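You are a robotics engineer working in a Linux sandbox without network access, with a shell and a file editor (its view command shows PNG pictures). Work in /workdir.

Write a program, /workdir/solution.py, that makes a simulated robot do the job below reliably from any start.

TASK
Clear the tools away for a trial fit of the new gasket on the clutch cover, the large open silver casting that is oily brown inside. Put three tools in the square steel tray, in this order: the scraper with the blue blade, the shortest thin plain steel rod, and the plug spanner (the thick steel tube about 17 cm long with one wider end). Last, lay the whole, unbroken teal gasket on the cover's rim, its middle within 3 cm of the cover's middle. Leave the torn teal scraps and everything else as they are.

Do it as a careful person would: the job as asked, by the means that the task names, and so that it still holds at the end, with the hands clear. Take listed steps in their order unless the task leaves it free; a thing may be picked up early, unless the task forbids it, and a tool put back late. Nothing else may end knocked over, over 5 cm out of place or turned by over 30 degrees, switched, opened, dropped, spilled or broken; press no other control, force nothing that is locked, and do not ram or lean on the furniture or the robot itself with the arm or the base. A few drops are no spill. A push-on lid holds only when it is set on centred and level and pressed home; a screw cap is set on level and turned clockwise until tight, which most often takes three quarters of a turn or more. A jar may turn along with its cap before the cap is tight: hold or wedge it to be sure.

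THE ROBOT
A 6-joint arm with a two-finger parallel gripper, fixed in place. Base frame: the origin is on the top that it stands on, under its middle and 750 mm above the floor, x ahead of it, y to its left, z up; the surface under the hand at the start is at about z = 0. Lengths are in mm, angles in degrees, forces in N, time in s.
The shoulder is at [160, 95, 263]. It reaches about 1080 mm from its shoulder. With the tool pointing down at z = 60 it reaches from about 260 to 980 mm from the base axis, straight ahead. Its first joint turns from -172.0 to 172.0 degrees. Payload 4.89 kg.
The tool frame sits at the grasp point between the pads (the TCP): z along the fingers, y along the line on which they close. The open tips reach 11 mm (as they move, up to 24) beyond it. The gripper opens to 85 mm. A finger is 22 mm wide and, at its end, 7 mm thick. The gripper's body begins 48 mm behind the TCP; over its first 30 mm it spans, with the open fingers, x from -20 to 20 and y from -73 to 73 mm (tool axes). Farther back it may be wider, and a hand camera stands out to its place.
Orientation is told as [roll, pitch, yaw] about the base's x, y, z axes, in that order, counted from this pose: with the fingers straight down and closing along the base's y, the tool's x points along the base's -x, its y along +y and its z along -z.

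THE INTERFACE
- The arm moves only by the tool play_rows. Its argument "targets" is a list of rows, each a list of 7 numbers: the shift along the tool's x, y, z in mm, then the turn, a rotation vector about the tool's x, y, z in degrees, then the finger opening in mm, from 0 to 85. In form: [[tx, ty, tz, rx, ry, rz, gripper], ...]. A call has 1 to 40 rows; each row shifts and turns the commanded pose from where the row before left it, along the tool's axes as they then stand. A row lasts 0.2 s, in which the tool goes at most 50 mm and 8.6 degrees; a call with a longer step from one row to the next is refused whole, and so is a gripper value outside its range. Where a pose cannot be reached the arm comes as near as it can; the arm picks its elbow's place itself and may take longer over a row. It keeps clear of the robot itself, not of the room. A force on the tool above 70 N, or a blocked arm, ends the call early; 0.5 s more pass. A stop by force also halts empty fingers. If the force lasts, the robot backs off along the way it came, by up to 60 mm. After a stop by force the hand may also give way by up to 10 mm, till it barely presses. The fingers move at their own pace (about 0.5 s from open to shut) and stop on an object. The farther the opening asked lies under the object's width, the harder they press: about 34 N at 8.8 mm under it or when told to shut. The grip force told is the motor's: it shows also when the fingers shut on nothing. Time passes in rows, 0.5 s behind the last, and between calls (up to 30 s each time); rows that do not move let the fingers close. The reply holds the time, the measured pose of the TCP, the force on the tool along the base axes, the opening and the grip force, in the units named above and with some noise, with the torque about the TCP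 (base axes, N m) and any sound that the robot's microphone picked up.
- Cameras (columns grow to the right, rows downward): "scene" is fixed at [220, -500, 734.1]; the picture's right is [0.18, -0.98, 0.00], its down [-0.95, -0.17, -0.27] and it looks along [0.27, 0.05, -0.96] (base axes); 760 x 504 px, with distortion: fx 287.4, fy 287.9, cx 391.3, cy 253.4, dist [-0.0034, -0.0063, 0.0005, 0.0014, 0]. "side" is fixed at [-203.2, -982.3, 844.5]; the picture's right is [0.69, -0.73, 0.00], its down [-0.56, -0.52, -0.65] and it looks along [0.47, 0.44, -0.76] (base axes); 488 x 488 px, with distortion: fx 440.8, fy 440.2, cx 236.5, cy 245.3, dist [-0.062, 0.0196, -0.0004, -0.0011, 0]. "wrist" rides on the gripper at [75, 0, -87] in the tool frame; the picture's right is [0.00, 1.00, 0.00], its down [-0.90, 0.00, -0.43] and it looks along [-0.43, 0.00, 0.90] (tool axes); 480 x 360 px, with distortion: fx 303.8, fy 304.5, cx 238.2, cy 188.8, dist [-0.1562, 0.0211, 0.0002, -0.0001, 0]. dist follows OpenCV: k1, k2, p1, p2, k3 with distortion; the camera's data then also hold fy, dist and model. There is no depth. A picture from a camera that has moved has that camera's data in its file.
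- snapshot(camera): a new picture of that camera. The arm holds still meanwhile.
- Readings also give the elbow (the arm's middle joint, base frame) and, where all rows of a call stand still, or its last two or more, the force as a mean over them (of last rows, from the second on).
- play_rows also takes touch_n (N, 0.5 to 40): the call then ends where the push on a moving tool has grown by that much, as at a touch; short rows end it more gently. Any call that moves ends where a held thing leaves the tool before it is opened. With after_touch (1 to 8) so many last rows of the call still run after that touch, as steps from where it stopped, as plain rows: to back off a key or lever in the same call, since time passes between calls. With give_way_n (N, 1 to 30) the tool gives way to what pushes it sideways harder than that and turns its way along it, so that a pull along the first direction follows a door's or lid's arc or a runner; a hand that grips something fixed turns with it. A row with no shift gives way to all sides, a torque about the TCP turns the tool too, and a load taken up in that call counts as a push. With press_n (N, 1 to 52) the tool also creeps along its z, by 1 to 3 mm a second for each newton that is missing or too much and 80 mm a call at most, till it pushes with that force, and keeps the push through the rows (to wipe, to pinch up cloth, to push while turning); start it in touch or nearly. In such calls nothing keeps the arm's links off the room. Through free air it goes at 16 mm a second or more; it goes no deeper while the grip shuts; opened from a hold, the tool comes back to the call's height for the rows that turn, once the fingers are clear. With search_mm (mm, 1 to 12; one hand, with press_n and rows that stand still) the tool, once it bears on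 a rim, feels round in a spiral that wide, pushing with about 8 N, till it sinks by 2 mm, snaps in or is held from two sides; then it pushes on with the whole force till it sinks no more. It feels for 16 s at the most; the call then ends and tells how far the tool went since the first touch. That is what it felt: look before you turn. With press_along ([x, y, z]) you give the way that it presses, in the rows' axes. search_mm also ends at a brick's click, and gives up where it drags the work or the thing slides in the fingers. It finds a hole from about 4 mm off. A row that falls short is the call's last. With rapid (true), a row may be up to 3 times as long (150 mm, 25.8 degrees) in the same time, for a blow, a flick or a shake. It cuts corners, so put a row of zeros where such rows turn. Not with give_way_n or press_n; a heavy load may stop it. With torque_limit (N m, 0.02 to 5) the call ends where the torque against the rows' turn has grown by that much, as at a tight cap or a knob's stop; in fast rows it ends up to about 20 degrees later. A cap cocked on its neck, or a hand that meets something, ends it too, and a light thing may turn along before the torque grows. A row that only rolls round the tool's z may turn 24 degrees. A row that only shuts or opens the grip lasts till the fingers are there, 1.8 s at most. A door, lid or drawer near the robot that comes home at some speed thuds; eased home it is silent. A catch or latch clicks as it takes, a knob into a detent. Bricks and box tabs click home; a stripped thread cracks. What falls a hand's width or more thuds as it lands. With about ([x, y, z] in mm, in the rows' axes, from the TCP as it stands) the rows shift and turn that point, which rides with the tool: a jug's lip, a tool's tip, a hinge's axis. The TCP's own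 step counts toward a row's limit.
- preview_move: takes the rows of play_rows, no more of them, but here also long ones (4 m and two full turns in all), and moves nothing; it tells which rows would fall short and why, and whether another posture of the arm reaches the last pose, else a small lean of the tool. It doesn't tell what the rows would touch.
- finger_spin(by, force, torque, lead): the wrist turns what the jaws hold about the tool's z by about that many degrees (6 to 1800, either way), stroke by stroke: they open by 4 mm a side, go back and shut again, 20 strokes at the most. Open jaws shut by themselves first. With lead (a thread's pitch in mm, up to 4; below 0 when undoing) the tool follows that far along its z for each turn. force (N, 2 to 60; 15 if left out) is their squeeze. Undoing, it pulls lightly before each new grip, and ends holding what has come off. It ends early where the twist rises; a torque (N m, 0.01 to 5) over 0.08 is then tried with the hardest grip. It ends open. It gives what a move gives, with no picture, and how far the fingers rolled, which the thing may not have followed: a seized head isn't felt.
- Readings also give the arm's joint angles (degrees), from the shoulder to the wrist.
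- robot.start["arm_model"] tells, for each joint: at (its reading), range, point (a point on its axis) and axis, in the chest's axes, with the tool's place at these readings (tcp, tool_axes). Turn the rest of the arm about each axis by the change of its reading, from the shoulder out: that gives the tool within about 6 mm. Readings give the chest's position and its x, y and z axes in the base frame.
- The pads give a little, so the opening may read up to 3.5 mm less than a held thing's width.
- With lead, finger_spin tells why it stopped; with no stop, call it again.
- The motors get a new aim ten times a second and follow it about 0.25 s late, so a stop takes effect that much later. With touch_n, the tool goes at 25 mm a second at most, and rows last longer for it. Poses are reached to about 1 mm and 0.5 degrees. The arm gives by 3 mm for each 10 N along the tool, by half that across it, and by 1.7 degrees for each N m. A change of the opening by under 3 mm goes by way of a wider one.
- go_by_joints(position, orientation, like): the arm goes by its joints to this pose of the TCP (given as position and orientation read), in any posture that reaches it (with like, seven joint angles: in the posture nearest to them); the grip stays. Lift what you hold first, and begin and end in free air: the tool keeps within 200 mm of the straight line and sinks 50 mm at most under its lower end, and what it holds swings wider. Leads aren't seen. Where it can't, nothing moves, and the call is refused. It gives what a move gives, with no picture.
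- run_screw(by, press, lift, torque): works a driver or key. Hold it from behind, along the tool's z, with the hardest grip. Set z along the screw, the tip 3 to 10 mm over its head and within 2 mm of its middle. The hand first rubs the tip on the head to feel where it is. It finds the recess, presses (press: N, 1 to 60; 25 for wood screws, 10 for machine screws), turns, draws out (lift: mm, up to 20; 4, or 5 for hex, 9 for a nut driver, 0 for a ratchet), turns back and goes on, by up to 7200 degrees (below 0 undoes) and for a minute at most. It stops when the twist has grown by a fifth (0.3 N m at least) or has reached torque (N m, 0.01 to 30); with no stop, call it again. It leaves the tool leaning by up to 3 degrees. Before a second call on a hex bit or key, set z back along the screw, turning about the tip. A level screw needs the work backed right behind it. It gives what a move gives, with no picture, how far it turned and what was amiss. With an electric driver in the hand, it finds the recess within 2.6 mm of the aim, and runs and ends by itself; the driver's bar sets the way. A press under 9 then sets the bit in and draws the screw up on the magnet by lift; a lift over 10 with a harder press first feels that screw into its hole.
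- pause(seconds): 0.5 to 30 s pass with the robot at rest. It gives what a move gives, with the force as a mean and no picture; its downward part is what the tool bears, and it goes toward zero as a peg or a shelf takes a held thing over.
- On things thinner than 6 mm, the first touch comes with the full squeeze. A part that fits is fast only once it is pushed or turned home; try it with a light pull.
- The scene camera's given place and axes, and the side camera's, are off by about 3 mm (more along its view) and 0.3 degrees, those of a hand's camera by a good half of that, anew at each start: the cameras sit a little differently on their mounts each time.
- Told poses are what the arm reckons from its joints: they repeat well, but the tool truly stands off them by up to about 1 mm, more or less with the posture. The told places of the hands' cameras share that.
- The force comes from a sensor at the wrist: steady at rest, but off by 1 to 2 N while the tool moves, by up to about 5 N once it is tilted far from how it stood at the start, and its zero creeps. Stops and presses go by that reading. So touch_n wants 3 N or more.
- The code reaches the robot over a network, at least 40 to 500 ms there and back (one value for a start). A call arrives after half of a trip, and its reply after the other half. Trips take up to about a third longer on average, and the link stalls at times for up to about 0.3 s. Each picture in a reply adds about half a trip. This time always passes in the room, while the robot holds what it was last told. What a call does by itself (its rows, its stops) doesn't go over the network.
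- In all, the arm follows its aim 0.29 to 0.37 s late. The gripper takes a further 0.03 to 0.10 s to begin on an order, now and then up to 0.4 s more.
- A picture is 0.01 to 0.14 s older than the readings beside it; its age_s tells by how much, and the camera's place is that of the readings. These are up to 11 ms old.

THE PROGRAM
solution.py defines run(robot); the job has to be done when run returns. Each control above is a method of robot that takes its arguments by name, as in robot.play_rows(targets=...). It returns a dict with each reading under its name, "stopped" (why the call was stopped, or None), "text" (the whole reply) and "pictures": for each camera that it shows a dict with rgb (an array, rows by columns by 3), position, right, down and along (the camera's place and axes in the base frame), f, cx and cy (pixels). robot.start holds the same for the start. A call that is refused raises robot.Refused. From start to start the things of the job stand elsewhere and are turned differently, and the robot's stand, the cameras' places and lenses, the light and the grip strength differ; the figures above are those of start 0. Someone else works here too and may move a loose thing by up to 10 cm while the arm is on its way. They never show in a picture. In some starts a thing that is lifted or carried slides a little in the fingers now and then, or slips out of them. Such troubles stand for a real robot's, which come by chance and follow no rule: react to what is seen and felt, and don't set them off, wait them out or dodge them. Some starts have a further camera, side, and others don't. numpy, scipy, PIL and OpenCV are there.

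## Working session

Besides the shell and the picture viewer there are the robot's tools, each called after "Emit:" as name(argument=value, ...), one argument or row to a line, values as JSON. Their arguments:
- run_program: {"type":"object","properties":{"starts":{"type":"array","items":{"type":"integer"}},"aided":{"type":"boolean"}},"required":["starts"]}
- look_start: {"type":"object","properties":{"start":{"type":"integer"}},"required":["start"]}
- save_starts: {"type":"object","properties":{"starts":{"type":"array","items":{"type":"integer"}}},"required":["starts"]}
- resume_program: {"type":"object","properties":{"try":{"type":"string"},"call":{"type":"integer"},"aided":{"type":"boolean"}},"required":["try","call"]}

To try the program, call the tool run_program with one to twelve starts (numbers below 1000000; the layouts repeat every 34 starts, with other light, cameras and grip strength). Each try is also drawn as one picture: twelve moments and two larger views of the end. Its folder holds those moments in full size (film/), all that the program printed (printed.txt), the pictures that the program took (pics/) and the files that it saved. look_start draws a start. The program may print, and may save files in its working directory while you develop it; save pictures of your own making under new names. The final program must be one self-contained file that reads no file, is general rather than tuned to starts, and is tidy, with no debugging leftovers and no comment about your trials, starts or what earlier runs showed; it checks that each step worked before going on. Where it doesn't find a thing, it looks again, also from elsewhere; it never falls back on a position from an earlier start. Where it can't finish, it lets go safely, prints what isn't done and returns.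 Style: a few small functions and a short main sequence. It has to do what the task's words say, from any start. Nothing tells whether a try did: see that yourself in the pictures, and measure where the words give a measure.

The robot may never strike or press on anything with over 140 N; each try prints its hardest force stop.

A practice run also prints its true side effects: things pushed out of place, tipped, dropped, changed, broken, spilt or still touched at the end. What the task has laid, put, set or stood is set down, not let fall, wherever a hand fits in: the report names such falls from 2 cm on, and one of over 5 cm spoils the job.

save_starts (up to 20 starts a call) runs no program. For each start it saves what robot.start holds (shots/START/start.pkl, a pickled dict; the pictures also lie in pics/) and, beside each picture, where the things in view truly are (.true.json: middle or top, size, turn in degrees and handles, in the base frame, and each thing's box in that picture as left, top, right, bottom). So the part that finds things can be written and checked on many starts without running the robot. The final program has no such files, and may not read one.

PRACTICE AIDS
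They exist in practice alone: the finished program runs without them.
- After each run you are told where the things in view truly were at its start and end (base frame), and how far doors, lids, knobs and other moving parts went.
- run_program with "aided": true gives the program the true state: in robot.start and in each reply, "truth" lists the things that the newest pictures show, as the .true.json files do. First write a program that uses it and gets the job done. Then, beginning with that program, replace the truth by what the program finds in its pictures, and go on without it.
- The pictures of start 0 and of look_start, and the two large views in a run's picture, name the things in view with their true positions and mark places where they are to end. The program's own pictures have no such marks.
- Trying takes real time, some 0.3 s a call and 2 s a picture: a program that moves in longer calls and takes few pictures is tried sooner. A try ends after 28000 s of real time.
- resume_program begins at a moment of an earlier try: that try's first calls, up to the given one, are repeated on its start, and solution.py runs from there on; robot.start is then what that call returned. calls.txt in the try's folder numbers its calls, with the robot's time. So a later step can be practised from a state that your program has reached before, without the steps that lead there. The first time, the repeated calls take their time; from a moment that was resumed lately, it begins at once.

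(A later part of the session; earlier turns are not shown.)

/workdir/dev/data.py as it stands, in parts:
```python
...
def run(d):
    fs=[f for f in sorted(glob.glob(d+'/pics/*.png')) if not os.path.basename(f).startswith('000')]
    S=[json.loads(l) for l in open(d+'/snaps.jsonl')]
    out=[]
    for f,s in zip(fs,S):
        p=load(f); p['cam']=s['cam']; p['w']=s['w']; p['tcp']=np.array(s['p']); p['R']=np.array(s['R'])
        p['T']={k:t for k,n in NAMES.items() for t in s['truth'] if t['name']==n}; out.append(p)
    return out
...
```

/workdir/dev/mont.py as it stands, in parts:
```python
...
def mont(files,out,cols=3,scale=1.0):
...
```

```bash
cd /workdir; ls; ls dev; cat dev/see.py
```

```text
dev
layouts.txt
pics
runs
shots
solution.py
start0
view
aided1.py
aided2.py
aided3.py
base.py
bike.npy
cal.pkl
coverH.npy
data.py
e1.py
e2.py
e3.py
g1.py
g2.py
gasket.npz
mont.py
see.py
slides.py
t1.py
t2.py
t3.py
t4.py
t5.py
t6.py
vis.py
import cv2
import numpy as np
from scipy import fft
from scipy.optimize import minimize
from scipy.spatial.transform import Rotation

UP = np.array([0.0, 0.0, 1.0])

def turn(axis, degrees):
    return Rotation.from_rotvec(np.radians(degrees) * np.asarray(axis, float)).as_matrix()
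def flat(degrees):
    return np.array([np.cos(np.radians(degrees)), np.sin(np.radians(degrees)), 0.0])
def heading(v):
    return np.degrees(np.arctan2(v[1], v[0]))

BRIGHT, STEEL, TEAL, BLUE = (.3, .4, .3), (0, 0, 1), (-3, 1.5, 1.5), (-1, -1, 2)

def edge(corners, colour, weight=1.0, signed=True, step=6.0):
    """Probes along a path that has the thing on its left. A row: place, outward normal, colour, weight, signed."""
    corners = np.array([(*c, 0)[:3] for c in corners], float)
    run = np.r_[0, np.cumsum(np.linalg.norm(np.diff(corners, axis=0), axis=1))]
    stops = np.linspace(0, run[-1], int(np.ceil(run[-1] / step)) + 1)
    path = np.stack([np.interp(stops, run, c) for c in corners.T], 1)
    normal = np.cross(np.diff(path, axis=0), UP)
    normal /= np.linalg.norm(normal, axis=1)[:, None]
    return np.c_[(path[1:] + path[:-1]) / 2, normal, np.tile([*colour, weight, signed], (len(normal), 1))]

def sides(profile, colour, **how):
    """Both flanks of a long thing, from (along, half width[, height]) stations."""
    right = [(s, -w, *z) for s, w, *z in profile]
    return np.r_[edge(right, colour, **how), edge(profile[::-1], colour, **how)]

def band(loop, half, colour, **how):
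    mid = edge(loop + loop[:1], colour, **how)
    outer, inner = mid.copy(), mid.copy()
    outer[:, :3] += half * mid[:, 3:6]
    inner[:, :3] -= half * mid[:, 3:6]
    inner[:, 3:6] *= -1
    return np.r_[outer, inner]

def arc(x, y, radius, first, last):
    return [tuple((x, y) + radius * flat(a)[:2]) for a in np.linspace(first, last, 9)]

RING = [tuple(q) for q in np.load('/workdir/dev/gasket.npz')['P'] * [1.0075*1.014, 1.014]]
LUGS = [tuple(q) for q in np.load('/workdir/dev/gasket.npz')['lugs'] * [1.0075*1.014, 1.014]]

def ring(colour, step):
    probes = band(RING, 3.1, colour, step=step)
    lugs = np.concatenate([edge(arc(x, y, 7, 0, 360), colour, step=4) for x, y in LUGS])
    off_lugs = np.linalg.norm(probes[:, None, :2] - LUGS, axis=2).min(1) > 8
    off_band = np.array([abs(cv2.pointPolygonTest(np.float32(RING), tuple(p), True)) > 4.5 for p in lugs[:, :2]])
    return np.r_[probes[off_lugs], lugs[off_band]]

def square(half, radius):
    return sum((arc(*(half - radius) * 2 ** .5 * flat(a + 45)[:2], radius, a, a + 90) for a in (0, 90, 180, 270)), [])

class Shape:
    def __init__(self, name, heights, free, outline, absent=(), span=360):
        self.name, self.heights, self.free, self.span = name, heights, free, span
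        parts = [np.concatenate(outline)] + [flank for pair in absent for flank in np.split(pair, 2)]
        self.probes = np.concatenate(parts); self.whole=.9
        self.part = np.repeat(np.arange(len(parts)), [len(p) for p in parts])

def bar(first, last, half, **how):
    return sides([(first, half), (last, half)], STEEL, step=4, signed=False, **how)

def end(at, half, colour=STEEL):
    return edge([(at, -half), (at, half)], colour, step=2, signed=False)

SH = dict(
    gasket=Shape('gasket', (10, 40), 'xyzrpw', [ring(TEAL, 6)]),
    cover=Shape('cover', (62.5,), 'xyw', [ring(BRIGHT, 6)]),
    tray=Shape('tray', (39.5,), 'xyw', [edge(square(83, 15) + square(83, 15)[:1], BRIGHT, signed=False, step=5),
                                      band(square(83, 15), 1.3, BRIGHT, step=5, weight=.25)], span=90),
    scraper=Shape('scraper', (12, 70), 'xyzw', [
        sides([(21, 12, 0), (87, 16, -9)], BLUE, step=3), edge([(87, -16, -10), (87, 16, -10)], BLUE, step=2),
        edge([(19, 11, 8), (19, -11, 8)], BLUE, step=2), bar(-84, 14, 13.5, weight=.6), end(-89, 9)]),
    rod=Shape('rod', (15,), 'xyzw', [bar(-64, 64, 4.7), end(67, 3), end(-67, 3)],
        [bar(k * 72, k * 96, half, weight=-.5) for k in (1, -1) for half in (4.7, 10)], 180),
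    spanner=Shape('spanner', (10,), 'xyzw', [bar(-85, -43, 10.2, weight=1.5), sides([(-42, 10), (-25, 5.5)], STEEL, step=2, signed=False),
        bar(-22, 85, 5.2), end(87, 4), end(-87, 8), sides([(-85, 10.2), (-43, 10.2), (-25, 5.2), (85, 5.2)], BRIGHT, step=4, weight=.5)],
        [bar(92, 116, 5.2, weight=-1), bar(-116, -92, 5.2, weight=-1)]),
)

class View:
    def __init__(self, picture, opening=None):
        self.picture, self.opening = picture, opening
        self.eye = np.array(picture['position'], float)
        self.axes = np.array([picture['right'], picture['down'], picture['along']], float)
        rgb = np.float32(picture['rgb'])
        self.image = np.log(rgb + .15 * rgb.mean() + 3)

    def pixels(self, points):
        pic = self.picture
        x, y, z = np.moveaxis((points - self.eye) @ self.axes.T, -1, 0)
        x, y = x / np.maximum(z, 1), y / np.maximum(z, 1)
        k1, k2, p1, p2, k3 = pic['dist']
        r2 = x * x + y * y
        gain = 1 + r2 * (k1 + r2 * (k2 + r2 * k3))
        u = pic['f'] * (x * gain + 2 * p1 * x * y + p2 * (r2 + 2 * x * x)) + pic['cx']
        v = pic['fy'] * (y * gain + 2 * p2 * x * y + p1 * (r2 + 2 * y * y)) + pic['cy']
        seen = (r2 < 2.5) & (u > 2) & (v > 2) & (u < self.image.shape[1] - 3) & (v < self.image.shape[0] - 3)
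        if self.opening is not None:
            seen &= (y < (.12 if self.opening > 70 else .06)) | (np.abs(x) < self.opening / 290)
        return np.float32(u), np.float32(v), seen

    def blurred(self, near, mm):
        return cv2.GaussianBlur(self.image, (0, 0), max(.3, mm * self.picture['f'] / np.linalg.norm(near - self.eye)))

import os
SOFT = float(os.environ.get('SOFT',.08))

def votes(view, image, probes, centre, axes, reach):
    place, normal = centre + probes[:, :3] @ axes.T, probes[:, 3:6] @ axes.T
    tangent = np.cross(axes[:, 2], normal)
    u, v, seen = view.pixels(place + reach * np.array([-normal, normal, -tangent, tangent]))
    value = (cv2.remap(image, u, v, cv2.INTER_LINEAR) * probes[:, 6:9]).sum(-1)
    across, along = value[0] - value[1], value[2] - value[3]
    power = across ** 2 + along ** 2 + SOFT ** 2
    return np.where(probes[:, 10], across / np.sqrt(power), (across ** 2 - along ** 2) / power), seen.all(0)

def score(shape, views, images, centre, axes, reach):
    total, count, weight = 0, 0, np.abs(shape.probes[:, 9])
    for view, image in zip(views, images):
        vote, seen = votes(view, image, shape.probes, centre, axes, reach)
        total = total + np.bincount(shape.part, vote * weight * seen)
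        count = count + np.bincount(shape.part, weight * seen)
    unseen = np.maximum(shape.whole * np.bincount(shape.part, weight) - count, 0)
    mean = (total + .6 * unseen * (np.arange(len(total)) > 0)) / (count + unseen)
    return mean[0] - .9 * mean[1:].reshape(-1, 2).min(1).max(initial=0)

def refine(shape, views, centre, axes, free=None, reaches=(3, 1.5)):
    slots = ['xyzrpw'.index(c) for c in free or shape.free]
    size = np.abs(shape.probes[:, :2]).max()
    def moved(x):
        d = np.zeros(6)
        d[slots] = x
        return centre + d[:3], axes @ Rotation.from_rotvec(d[3:] / size).as_matrix()
    for reach in reaches:
        images = [view.blurred(centre, .5 * reach) for view in views]
        first = np.r_[np.zeros((1, len(slots))), reach * np.eye(len(slots))]
        best = minimize(lambda x: -score(shape, views, images, *moved(x), reach), first[0], method='Nelder-Mead',
                        options=dict(initial_simplex=first, xatol=.1, fatol=1e-3))
        centre, axes = moved(best.x)
    return -best.fun, centre, axes

def sweep(shape, view, middle, half, height, cell=2.0, keep=3):
    n = fft.next_fast_len(int(2 * half / cell))
    ticks = (np.arange(n) - n // 2) * cell
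    grid = np.stack([*np.meshgrid(ticks + middle[0], ticks + middle[1]), np.full((n, n), height)], -1)
    u, v, seen = view.pixels(grid)
    top = cv2.GaussianBlur(cv2.remap(view.image, u, v, cv2.INTER_LINEAR), (0, 0), .7)
    seen = cv2.erode(np.uint8(seen), np.ones((3, 3)))
    groups = []
    for kind in np.unique(shape.probes[:, [6, 7, 8, 10]], axis=0):
        gy, gx = np.gradient(top @ np.float32(kind[:3]))
        field = -2 * (gx + 1j * gy) * seen
        power = 1 if kind[3] else 2
        field = (field / np.sqrt(np.abs(field) ** 2 + SOFT ** 2)) ** power
        groups.append((fft.fft2(np.complex64(field)), power, shape.probes[(shape.probes[:, [6, 7, 8, 10]] == kind).all(1)]))
    best, best_yaw = np.full((n, n), -1e9, np.float32), np.zeros((n, n))
    for yaw in np.arange(0, shape.span, 2.5):
        spin, spectrum = np.exp(1j * np.radians(yaw)), 0
        for field, power, probes in groups:
            place = (probes[:, 0] + 1j * probes[:, 1]) * spin / cell
            kernel = np.zeros((n, n), np.complex64)
            np.add.at(kernel, (np.rint(place.imag).astype(int), np.rint(place.real).astype(int)),
                      probes[:, 9] * ((probes[:, 3] + 1j * probes[:, 4]) * spin) ** power)
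            spectrum = spectrum + field * fft.fft2(kernel).conj()
        match = fft.ifft2(spectrum).real
        best_yaw[match > best] = yaw
        best = np.maximum(best, match)
    found = []
    for _ in range(keep):
        at = np.unravel_index(best.argmax(), best.shape)
        found.append((best[at] / shape.probes[:, 9].clip(0).sum(), grid[at], turn(UP, best_yaw[at])))
        best[np.linalg.norm(grid - grid[at], axis=-1) < 25] = -1e9
    return found

def strip(y0, y1):
    return np.r_[edge([(-4, y1), (-28, y1), (-28, y0), (-4, y0)], BRIGHT, step=1.5), edge([(9, y0), (9, y1)], BRIGHT, step=1, signed=False)]
PADS = Shape('pads', (), 'xyz', [strip(44.3, 49.8), strip(-49.8, -44.3)])

def camera_error(views, poses):
    """Tool-frame shift of the wrist camera from its told place, from where the open pads appear."""
    shifts = []
    for view, (p, R) in zip(views, poses):
        centre, axes = p + 11 * R[:, 0], R[:, [2, 1, 0]]
        whole = View(view.picture)
        tries = [refine(PADS, [whole], centre + R @ [x, y, 0], axes, reaches=(2, 1, .5)) for x in (-3, 0, 3) for y in (-3, 0, 3)]
        s, c, _ = max(tries, key=lambda t: t[0])
        shifts.append([*(R.T @ (centre - c)), s])
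    return np.array(shifts)


def match(shape, views, middle, half, heights=None, keep=3):
    found = []
    for view in views:
      for height in heights or shape.heights:
        for _, centre, axes in sweep(shape, view, middle, half, height, keep=keep):
            if len(views) > 1 and 'z' in shape.free:
                ray = centre - view.eye
                images = [view.blurred(centre, 1.5) for view in views]
                centre = max((centre + ray * (z - height) / ray[2] for z in range(4, 100, 4)),
                             key=lambda c: score(shape, views, images, c, axes, 3))
            found.append(refine(shape, views, centre, axes, None if len(views) > 1 or shape.name=='gasket' else 'xyw'))
    return sorted(found, key=lambda fit: -fit[0])
```

```bash
cd /workdir; cat dev/aided3.py; cat dev/data.py; cat dev/t1.py; cat dev/t6.py
```

```text
import numpy as np, cv2
from scipy.spatial.transform import Rotation as Rot
DOWN = np.diag([-1.0, 1.0, -1.0]); UP=np.array([0,0,1.])
TIP=24.4
LOG=open('log.txt','w')
import builtins,json
SNAPS=open('snaps.jsonl','w')
def print(*a): builtins.print(*a,file=LOG,flush=True)
def rot(axis,deg): return Rot.from_rotvec(np.radians(deg)*np.asarray(axis,float)).as_matrix()
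def flat(deg): return np.array([np.cos(np.radians(deg)),np.sin(np.radians(deg)),0])
def heading(v): return np.degrees(np.arctan2(v[1],v[0]))
def wrap(a): return (a+180)%360-180
def frame(yaw=0.0, pitch=0.0, roll=0.0):
    return rot(UP,yaw)@rot([1,0,0],roll)@DOWN@rot([0,1,0],pitch)
AX=np.array([60.,0,263])
def posture(p,R):
    w=p-242*R[:,2]-AX; r=np.hypot(*w[:2])
    j1=heading(w)-np.degrees(np.arcsin(min(1,127/r)))
    side=flat(j1+90); a5=np.cross(R[:,2],side); a5/=np.linalg.norm(a5)
    e=w-127*side-100*a5
    return j1,np.linalg.norm(e)
def split(p,R):
    ax=np.cross(-UP,R[:,2]); n=np.linalg.norm(ax)
    sw=ax/max(n,1e-9)*np.arctan2(n,-R[2,2])
    yaw=heading((Rot.from_rotvec(-sw).as_matrix()@R@DOWN)[:,0]); j1=posture(p,R)[0]
    return np.r_[p,sw,j1+wrap(yaw-j1)]
def join(q): return q[:3],Rot.from_rotvec(q[3:6]).as_matrix()@rot(UP,q[6])@DOWN
class Arm:
    def __init__(s, robot):
        s.robot = robot; s.T={}; s.note(robot.start); s.grip = 85.
    def truth(s,r):
        for t in r.get('truth') or []:
            o=s.T.get(t['name'])
            if o and t['name'] in NAMES and (np.abs(np.subtract(o['centre'],t['centre'])).max()>2 or abs(o['yaw']-t['yaw'])>2):
                print('   truth',s.last['t'],t['name'],t['centre'],t['yaw'],t['tilt'],'in hand',(s.R.T@(t['centre']-s.p)).round(0),'tcp',s.p.round(0))
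            s.T[t['name']]=t
    def note(s, r):
        s.last = r
        s.p = np.array(r['position'], float)
        s.R = Rot.from_euler('xyz', r['orientation'], degrees=True).as_matrix() @ DOWN
        s.truth(r)
        return r
    def move(s, p, R=None, step=45.0, turn=8.0, **kw):
        p=np.array(p,float); R=s.R if R is None else R
        a,b=split(s.p,s.R),split(p,R)
        ang=np.degrees(np.linalg.norm(b[3:6]-a[3:6]))+abs(b[6]-a[6])
        n=int(max(1,np.ceil(np.linalg.norm(p-s.p)/step),np.ceil(ang/turn)))
        P=[join(a+(b-a)*i/n) for i in range(n+1)]
        rows=[[*map(float,R0.T@(p1-p0)),*map(float,Rot.from_matrix(R0.T@R1).as_rotvec(degrees=True)),float(s.grip)] for (p0,R0),(p1,R1) in zip(P,P[1:])]
        for i in range(0, len(rows), 40):
            r = s.note(s.robot.play_rows(targets=rows[i:i+40], **kw))
            if r['stopped']:
                print('stopped', r['stopped'][:70], s.p, r['ft_force'], 'goal',p.round(1)); break
        else:
            if np.linalg.norm(s.p-p)>2.5: print('off',(s.p-p).round(1), r['text'][-200:])
        return r
    def fingers(s, w, n=1):
        s.grip = w
        r=s.note(s.robot.play_rows(targets=[[0,0,0,0,0,0,float(w)]]*n))
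        print('fingers',w,r['gripper_width'],r['finger_force'],r['ft_force'], r['t'])
    def snap(s, cam='wrist'):
        r=s.robot.snapshot(camera=cam); s.truth(r); SNAPS.write(json.dumps(dict(cam=cam,pos=list(r['pictures'][cam]['position']),w=s.last['gripper_width'],p=list(s.p),R=s.R.tolist(),truth=[t for t in s.T.values() if t['name'] in NAMES]))+'\n'); SNAPS.flush(); return r['pictures'][cam]
    def look(s, at, dist, yaw, pitch=0.0):
        R = frame(yaw, pitch)
        cam = np.array(at, float) - R @ np.array([-0.43, 0, 0.903]) * dist
        s.move(cam - R @ np.array([75., 0, -87]), R)
        return s.snap()
NAMES=['blue plastic scraper','short steel bar','long plug spanner','new cover gasket','clutch cover','steel soaking tray']

TOOLS=[dict(name=NAMES[0],off=0,grip=-52,open=44,e=10,half=11,gp=5,slot=(-7,-7,45)),
       dict(name=NAMES[1],off=28.3,grip=-12,open=20,e=12,half=4.7,gp=12,slot=(23,-25,45)),
       dict(name=NAMES[2],off=-95.5,grip=-58,open=34,e=9.5,half=10.5,gp=0,slot=(18.7,-0.3,124.5))]
def tcp_for(t,pitch): return TIP-(t['e']-11*np.sin(np.radians(abs(pitch))))/np.cos(np.radians(pitch))
def slot(tray,t):
    c=np.array([*tray['centre'][:2],0.]); rad=heading(c-AX)
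    Y=rad+(tray['yaw']-rad+45)%90-45; m=1 if Y>rad else -1
    ey=flat(Y); ex=flat(Y-90*m); x,y,h=t['slot']
    return c+x*ex+y*ey, Y+m*(h-90)
def plan(t,c,h):
    best=None; gp=t['gp']
    for pitch in range(gp,45,2):
        for roll in range(-36,37,2):
            R=frame(h,-pitch,roll); g=c+flat(h)*t['grip']+UP*(t['half']+5); p=g-R[:,2]*tcp_for(t,gp)
            if max(posture(p,R)[1],posture(p+UP*80,R)[1])>811: continue
            cost=(pitch-gp)**2+1.5*roll**2
            if best is None or cost<best[0]: best=(cost,pitch,roll,p,R)
    return best
def stereo(a,c,h,up=120,side=50):
    R=frame(h); a.grip=85
    for k in (1,-1):
        a.move(c+UP*up-flat(h)*20+flat(h+90)*side*k,R); a.snap()
def run(robot):
    a=Arm(robot); C=lambda n: np.array(a.T[n]['centre'])
    d=a.p-AX; a.move(AX+flat(heading(d))*400+UP*(a.p[2]-263))
    for ang,r,pitch in [(-25,350,8),(-45,500,-8),(-74,680,-8),(-88,470,12)]:
        a.move(AX+flat(ang)*r+UP*70,frame(ang,pitch)); a.snap()
    for k,t in enumerate(TOOLS):
      for attempt in range(3):
        print('==',t['name'])
        a.grip=85; a.move([330,-400,170],frame(-50)); a.snap('scene')
        for look in range(2):
            c=C(t['name']); h=a.T[t['name']]['yaw']+t['off']
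            stereo(a,c,h)
            gp=t['gp']; R=frame(h,-gp); g=c+flat(h)*t['grip']; p=g-R[:,2]*tcp_for(t,gp)
            a.grip=t['open']; a.move(p+UP*45,R); a.snap()
            if np.linalg.norm(C(t['name'])-c)<3: break
            print('MOVED')
        a.move(p,R,step=5,touch_n=5); a.fingers(0,2); a.snap()
        a.move([p[0],p[1],115],R,step=20); a.snap(); print('w',a.last['gripper_width'])
        if a.last['gripper_width']<3: print('LOST at lift'); continue
        b=plan(t,*slot(a.T[NAMES[5]],t)); p,R=b[3:]; print('plan',b[:3])
        a.move([330,-560,110],frame(-60,-gp),step=35); a.snap()
        if a.last['gripper_width']<3: print('LOST on way'); continue
        a.move(p+UP*80,R,step=35); a.snap(); print('w',a.last['gripper_width'])
        if a.last['gripper_width']<3: print('LOST on way 2'); continue
        b=plan(t,*slot(a.T[NAMES[5]],t)) or b
        if np.linalg.norm(b[3]-p)>3: print('TRAY MOVED'); p,R=b[3:]; a.move(p+UP*80,R,step=35); a.snap()
        a.move(p+UP*50,R); a.move(p-UP*8,R,step=4,touch_n=9); a.snap()
        a.fingers(a.last['gripper_width']+6,2); a.move(a.p+UP*80); a.grip=85
        c=C(NAMES[5]); a.look(c,300,heading(c-AX),-15)
        break
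    for attempt in range(3):
        print('== gasket')
        a.grip=85; a.move([250,-480,220],frame(-60)); a.snap('scene')
        c=C(NAMES[4]); a.look([c[0],c[1],63],320,-35,0); a.look([c[0],c[1],63],300,20,0)
        for look in range(2):
            c=C(NAMES[3]); a.look(c,360,-90,10); a.look(c,360,-45,10)
            c=C(NAMES[3]); G=rot(UP,a.T[NAMES[3]]['yaw'])@rot([0,1,0],-a.T[NAMES[3]]['tilt'])
            loc=np.array([94.5,-52,0.]); Rl=frame(68)
            R=G@Rl; p=c+G@loc-R[:,2]*(TIP-12); p[2]=max(p[2],TIP+.5)
            a.grip=26; a.move(p+UP*70,R); a.snap()
            if np.linalg.norm(C(NAMES[3])-c)<3: break
            print('MOVED')
        a.move(p,R,step=5,touch_n=5); a.snap(); a.fingers(0,2); a.snap()
        a.move([p[0],p[1],200],R,step=10); a.snap(); a.snap('scene'); print('w',a.last['gripper_width'])
        if a.last['gripper_width']<3: print('LOST at lift'); continue
        G=rot(UP,a.T[NAMES[4]]['yaw']); c=C(NAMES[4])+G@[5.5,11,0]; c[2]=63.5
        R=G@Rl; p=c+G@loc-R[:,2]*(TIP-12)
        a.move(p+UP*125,R,step=25); a.snap(); a.snap('scene'); a.move(p+UP*40,R,step=25); a.snap()
        if a.last['gripper_width']<3: print('LOST on way'); continue
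        a.move(p,R,step=4,touch_n=4); a.snap(); a.fingers(12,2); a.move(a.p+UP*60)
        a.grip=85; c=C(NAMES[4]); a.look([c[0],c[1],63],320,-35,0); a.look([c[0],c[1],63],300,20,0)
        break
import sys; sys.path.insert(0,'/workdir/dev')
from vis import *; from mont import mont
import os
NAMES=dict(scraper='blue plastic scraper',rod='short steel bar',spanner='long plug spanner',gasket='new cover gasket',cover='clutch cover',tray='steel soaking tray')
def run(d):
    fs=[f for f in sorted(glob.glob(d+'/pics/*.png')) if not os.path.basename(f).startswith('000')]
    S=[json.loads(l) for l in open(d+'/snaps.jsonl')]
    out=[]
    for f,s in zip(fs,S):
        p=load(f); p['cam']=s['cam']; p['w']=s['w']; p['tcp']=np.array(s['p']); p['R']=np.array(s['R'])
        p['T']={k:t for k,n in NAMES.items() for t in s['truth'] if t['name']==n}; out.append(p)
    return out
RUNS=sorted(glob.glob('/workdir/runs/009_start*')+glob.glob('/workdir/runs/01[23]_start*'))
import sys,time; sys.path.insert(0,'/workdir/dev')
from data import *; import see; from see import *
OFF=dict(scraper=0,rod=28.3,spanner=-95.5,gasket=0,cover=0,tray=0)
def truth(p,k):
    t=p['T'][k]; c=np.array(t['centre']); A=turn(UP,t['yaw']+OFF[k])
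    if k=='gasket': A=A@turn([0,1,0],-t['tilt'])
    if k=='cover': c=c+A@[5.5,11,0]; c[2]=62.5
    if k=='tray': c[2]=39.5
    return c,A
def err(k,c,A,c0,A0):
    sp=SH[k].span; return np.r_[A0.T@(c-c0),(heading(A[:,0])-heading(A0[:,0])+sp/2)%sp-sp/2]
V=lambda p:View(p,p['w'] if p['cam']=='wrist' else None)
import pickle; CAL=pickle.load(open('/workdir/dev/cal.pkl','rb'))
def crun(d):
    r=run(d)
    for p in r:
        if p['cam']=='wrist': p['position']=p['position']+p['R']@CAL[d]
    return r
if __name__=='__main__':
    R=[crun(d) for d in RUNS if not d.endswith(('start23','009_start8'))]
    for k,idx in dict(scraper=(5,6),rod=(15,16),spanner=(25,26),tray=(13,),cover=(35,36),gasket=(37,38)).items():
        if sys.argv[1:] and k not in sys.argv[1:]: continue
        E=[]; t0=time.time()
        for r in R:
            c0,A0=truth(r[idx[0]],k)
            s,c,A=refine(SH[k],[V(r[i]) for i in idx],c0+[2,-2,0],turn(UP,1)@A0)
            E.append([s,*err(k,c,A,c0,A0)])
        E=np.array(E); np.set_printoptions(precision=2,suppress=True,linewidth=200)
        print(k,'%.2fs'%((time.time()-t0)/len(R)),'mean',E.mean(0),'sd',E.std(0),'min',E.min(0),'max',E.max(0))
from t1 import *
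from multiprocessing import Pool
cv2.setNumThreads(1)
def rod(ws,wu=1):
    return Shape('rod', (15,), 'xyzw', [bar(-64, 64, 4.7,weight=wu), end(67, 3), end(-67, 3),sides([(-64,4.7),(56,4.7)],STEEL,step=4,weight=ws)],
        [bar(k * 72, k * 96, half, weight=-.5) for k in (1, -1) for half in (4.7, 10)], 180)
PROF=[(-85, 10.2), (-43, 10.2), (-25, 5.2), (85, 5.2)]
def span(ws,wu,wk):
    return Shape('spanner', (10,), 'xyzw', [bar(-85, -43, 10.2, weight=wu*wk), bar(-22, 85, 5.2,weight=wu), end(87, 4), end(-87, 8),
        sides(PROF[:3], BRIGHT, step=4, weight=ws*wk),sides(PROF[2:], BRIGHT, step=4, weight=ws)],
        [bar(92, 116, 5.2, weight=-1), bar(-116, -92, 5.2, weight=-1),bar(-116, -92, 10, weight=-1)])
VAR={'rod.3':rod(.3),'rod.6':rod(.6),'rod1':rod(1),'spanner1':span(1,.4,2),'spanner3':span(1,1,2)}
def one(d):
    r=crun(d); out={}
    for name,sh in VAR.items():
        k=sh.name; T=(0,np.zeros(4));F=[(0,0,0,0,0)]
        for idx in ((15,16),(25,26),(5,6),(35,36),(13,2)):
            c0,A0=truth(r[idx[0]],k); vs=[V(r[i]) for i in idx]; v=vs[0]; mid=v.eye-v.axes[2]*v.eye[2]/v.axes[2,2]
            for s,c,A in match(sh,vs,mid,200,keep=4):
                e=err(k,c,A,c0,A0)
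                if np.hypot(*e[:2])<12 and abs(e[3])<8:
                    if s>T[0] and idx[0] in (15,25): T=(s,e)
                elif c[2]<36: F.append((round(s,2),idx[0],round(c[2]),*(c[:2]-r[0]['T']['cover']['centre'][:2]).round()))
        out[name]=(T,max(F))
    return out
if __name__=='__main__':
    np.set_printoptions(precision=2,suppress=True,linewidth=200)
    O=Pool(2).map(one,[d for d in RUNS if not d.endswith(('start23','009_start8'))])
    for n in VAR:
        T=np.array([[o[n][0][0],*o[n][0][1]] for o in O]); F=sorted([o[n][1] for o in O])[::-1]
        print(n,'true min %.2f mean %.2f'%(T[:,0].min(),T[:,0].mean()),'err',T[:,1:].mean(0),T[:,1:].std(0),'false',[tuple(map(float,f)) for f in F[:4]])
```

```bash
cd /workdir; ls runs | head -80; cat dev/mont.py; cat dev/vis.py; d=runs/013_start$(ls runs | grep 013_start | head -1 | sed 's/.*start//'); echo $d; ls $d $d/pics | head -80
```

```text
003_start0
004_start0
005_start0
006_start0
007_start0
008_start1
008_start2
008_start23
008_start3
008_start4
008_start5
009_start10
009_start11
009_start12
009_start13
009_start14
009_start16
009_start2
009_start23
009_start6
009_start7
009_start8
009_start9
010_start2
010_start8
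011_start15
011_start17
011_start18
011_start19
011_start20
011_start21
011_start22
011_start24
011_start25
011_start26
011_start27
011_start28
012_start15
013_start17
013_start18
013_start19
013_start20
013_start21
013_start22
013_start24
013_start25
013_start26
013_start27
013_start28
013_start29
import sys,cv2,numpy as np,glob
def mont(files,out,cols=3,scale=1.0):
    ims=[cv2.imread(f) if isinstance(f,str) else f for f in files]
    h=max(i.shape[0] for i in ims); w=max(i.shape[1] for i in ims)
    res=[]
    for f,i in zip(files,ims):
        c=np.zeros((h,w,3),np.uint8); c[:i.shape[0],:i.shape[1]]=i if i.ndim==3 else i[...,None]
        c=cv2.resize(c,None,fx=scale,fy=scale,interpolation=cv2.INTER_CUBIC if scale>1 else cv2.INTER_AREA)
        if isinstance(f,str): cv2.putText(c,f.split('/')[-1][:-4],(3,14),0,0.45,(0,255,255),1)
        res.append(c)
    while len(res)%cols: res.append(np.zeros_like(res[0]))
    cv2.imwrite(out,np.vstack([np.hstack(res[i:i+cols]) for i in range(0,len(res),cols)]))
if __name__=='__main__':
    mont(sys.argv[4:],sys.argv[1],int(sys.argv[2]),float(sys.argv[3]))
import numpy as np, cv2, json, glob
def load(f):
    d=json.load(open(f[:-4]+'.json'))
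    p={k:(np.array(v,float) if isinstance(v,list) else v) for k,v in d.items()}
    p['rgb']=cv2.imread(f)[...,::-1].copy(); p['file']=f
    return p
def project(p,X):
    d=np.asarray(X,float)-p['position']
    z=np.maximum(d@p['along'],1e-3); x=d@p['right']/z; y=d@p['down']/z
    k1,k2,p1,p2,k3=p['dist']; r2=np.minimum(x*x+y*y,4)
    s=1+r2*(k1+r2*(k2+r2*k3))
    return np.stack([p['f']*(x*s+2*p1*x*y+p2*(r2+2*x*x))+p['cx'], p['fy']*(y*s+p1*(r2+2*y*y)+2*p2*x*y)+p['cy']],-1)
def rays(p,uv):
    K=np.array([[p['f'],0,p['cx']],[0,p['fy'],p['cy']],[0,0,1]])
    n=cv2.undistortPointsIter(np.asarray(uv,float).reshape(-1,1,2),K,p['dist'],None,None,(3,30,1e-9)).reshape(-1,2)
    return n[:,:1]*p['right']+n[:,1:]*p['down']+p['along']
def onplane(p,uv,z):
    r=rays(p,uv); return p['position']+r*((z-p['position'][2])/r[:,2])[:,None]
def tri(ps,uvs):
    A=np.zeros((3,3));b=np.zeros(3)
    for p,uv in zip(ps,uvs):
        r=rays(p,[uv])[0]; r/=np.linalg.norm(r); M=np.eye(3)-np.outer(r,r); A+=M; b+=M@p['position']
    X=np.linalg.solve(A,b); return X,[np.linalg.norm(project(p,X)-uv).round(1) for p,uv in zip(ps,uvs)]
def ortho(p,c,half,res,yaw=0,img=None,slope=(0,0)):
    hx,hy=(half,half) if np.isscalar(half) else half
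    u,v=np.meshgrid(np.arange(-hx,hx+1e-6,res),np.arange(hy,-hy-1e-6,-res))
    a=np.radians(yaw); x=u*np.cos(a)-v*np.sin(a); y=u*np.sin(a)+v*np.cos(a)
    X=np.stack([c[0]+x,c[1]+y,c[2]+slope[0]*u+slope[1]*v],-1)
    uv=project(p,X).astype(np.float32)
    return cv2.remap(p['rgb'] if img is None else img,uv[...,0],uv[...,1],cv2.INTER_CUBIC)
def grid(im,half,res,step=20):
    hx,hy=(half,half) if np.isscalar(half) else half
    im=np.ascontiguousarray(im[...,::-1]); o=im.copy()
    for k in range(-int(hx//step),int(hx//step)+1):
        x=int(round((k*step+hx)/res)); cv2.line(o,(x,0),(x,im.shape[0]),(0,255,0),1); cv2.putText(im,str(k*step),(x+1,10),0,0.35,(0,255,255),1)
    for k in range(-int(hy//step),int(hy//step)+1):
        y=int(round((hy-k*step)/res)); cv2.line(o,(0,y),(im.shape[1],y),(0,255,0),1); cv2.putText(im,str(k*step),(0,y-1),0,0.35,(0,255,255),1)
    return cv2.addWeighted(im,0.75,o,0.25,0)
runs/013_start17
runs/013_start17:
calls.txt
film
film.png
log.txt
pics
printed.txt
snaps.jsonl
solution.py

runs/013_start17/pics:
000_scene.json
000_scene.png
000_side.json
000_side.png
000_wrist.json
000_wrist.png
003_wrist.json
003_wrist.png
006_wrist.json
006_wrist.png
008_wrist.json
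008_wrist.png
010_wrist.json
010_wrist.png
013_scene.json
013_scene.png
015_wrist.json
015_wrist.png
017_wrist.json
017_wrist.png
020_wrist.json
020_wrist.png
023_wrist.json
023_wrist.png
026_wrist.json
026_wrist.png
028_wrist.json
028_wrist.png
031_wrist.json
031_wrist.png
034_wrist.json
034_wrist.png
039_wrist.json
039_wrist.png
042_scene.json
042_scene.png
044_wrist.json
044_wrist.png
046_wrist.json
046_wrist.png
049_wrist.json
049_wrist.png
052_wrist.json
052_wrist.png
055_wrist.json
055_wrist.png
057_wrist.json
057_wrist.png
060_wrist.json
060_wrist.png
063_wrist.json
063_wrist.png
068_wrist.json
068_wrist.png
070_scene.json
070_scene.png
072_wrist.json
072_wrist.png
074_wrist.json
074_wrist.png
077_wrist.json
077_wrist.png
080_wrist.json
080_wrist.png
083_wrist.json
083_wrist.png
085_wrist.json
085_wrist.png
088_wrist.json
```

View /workdir/start0/pics/000_scene.png

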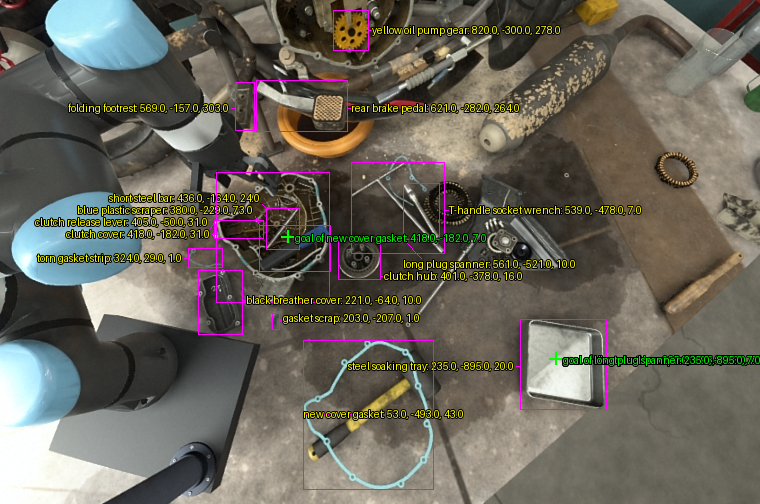

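```bash
cd /workdir; python3 - <<'E'
import sys; sys.path.insert(0,'dev')
from data import *
r=run('runs/013_start17')
mont([r[i]['file'] for i in (0,1,2,3,5,7,8,9,11,12,13,17,19,21,23,27,29,31,33,35)],'view/m1.png',5,.75)
mont([r[i]['file'] for i in (37,38,39,40,41,42,44,46,47,48,49)],'view/m2.png',4,.85)
E
```

```text
(no output)
```

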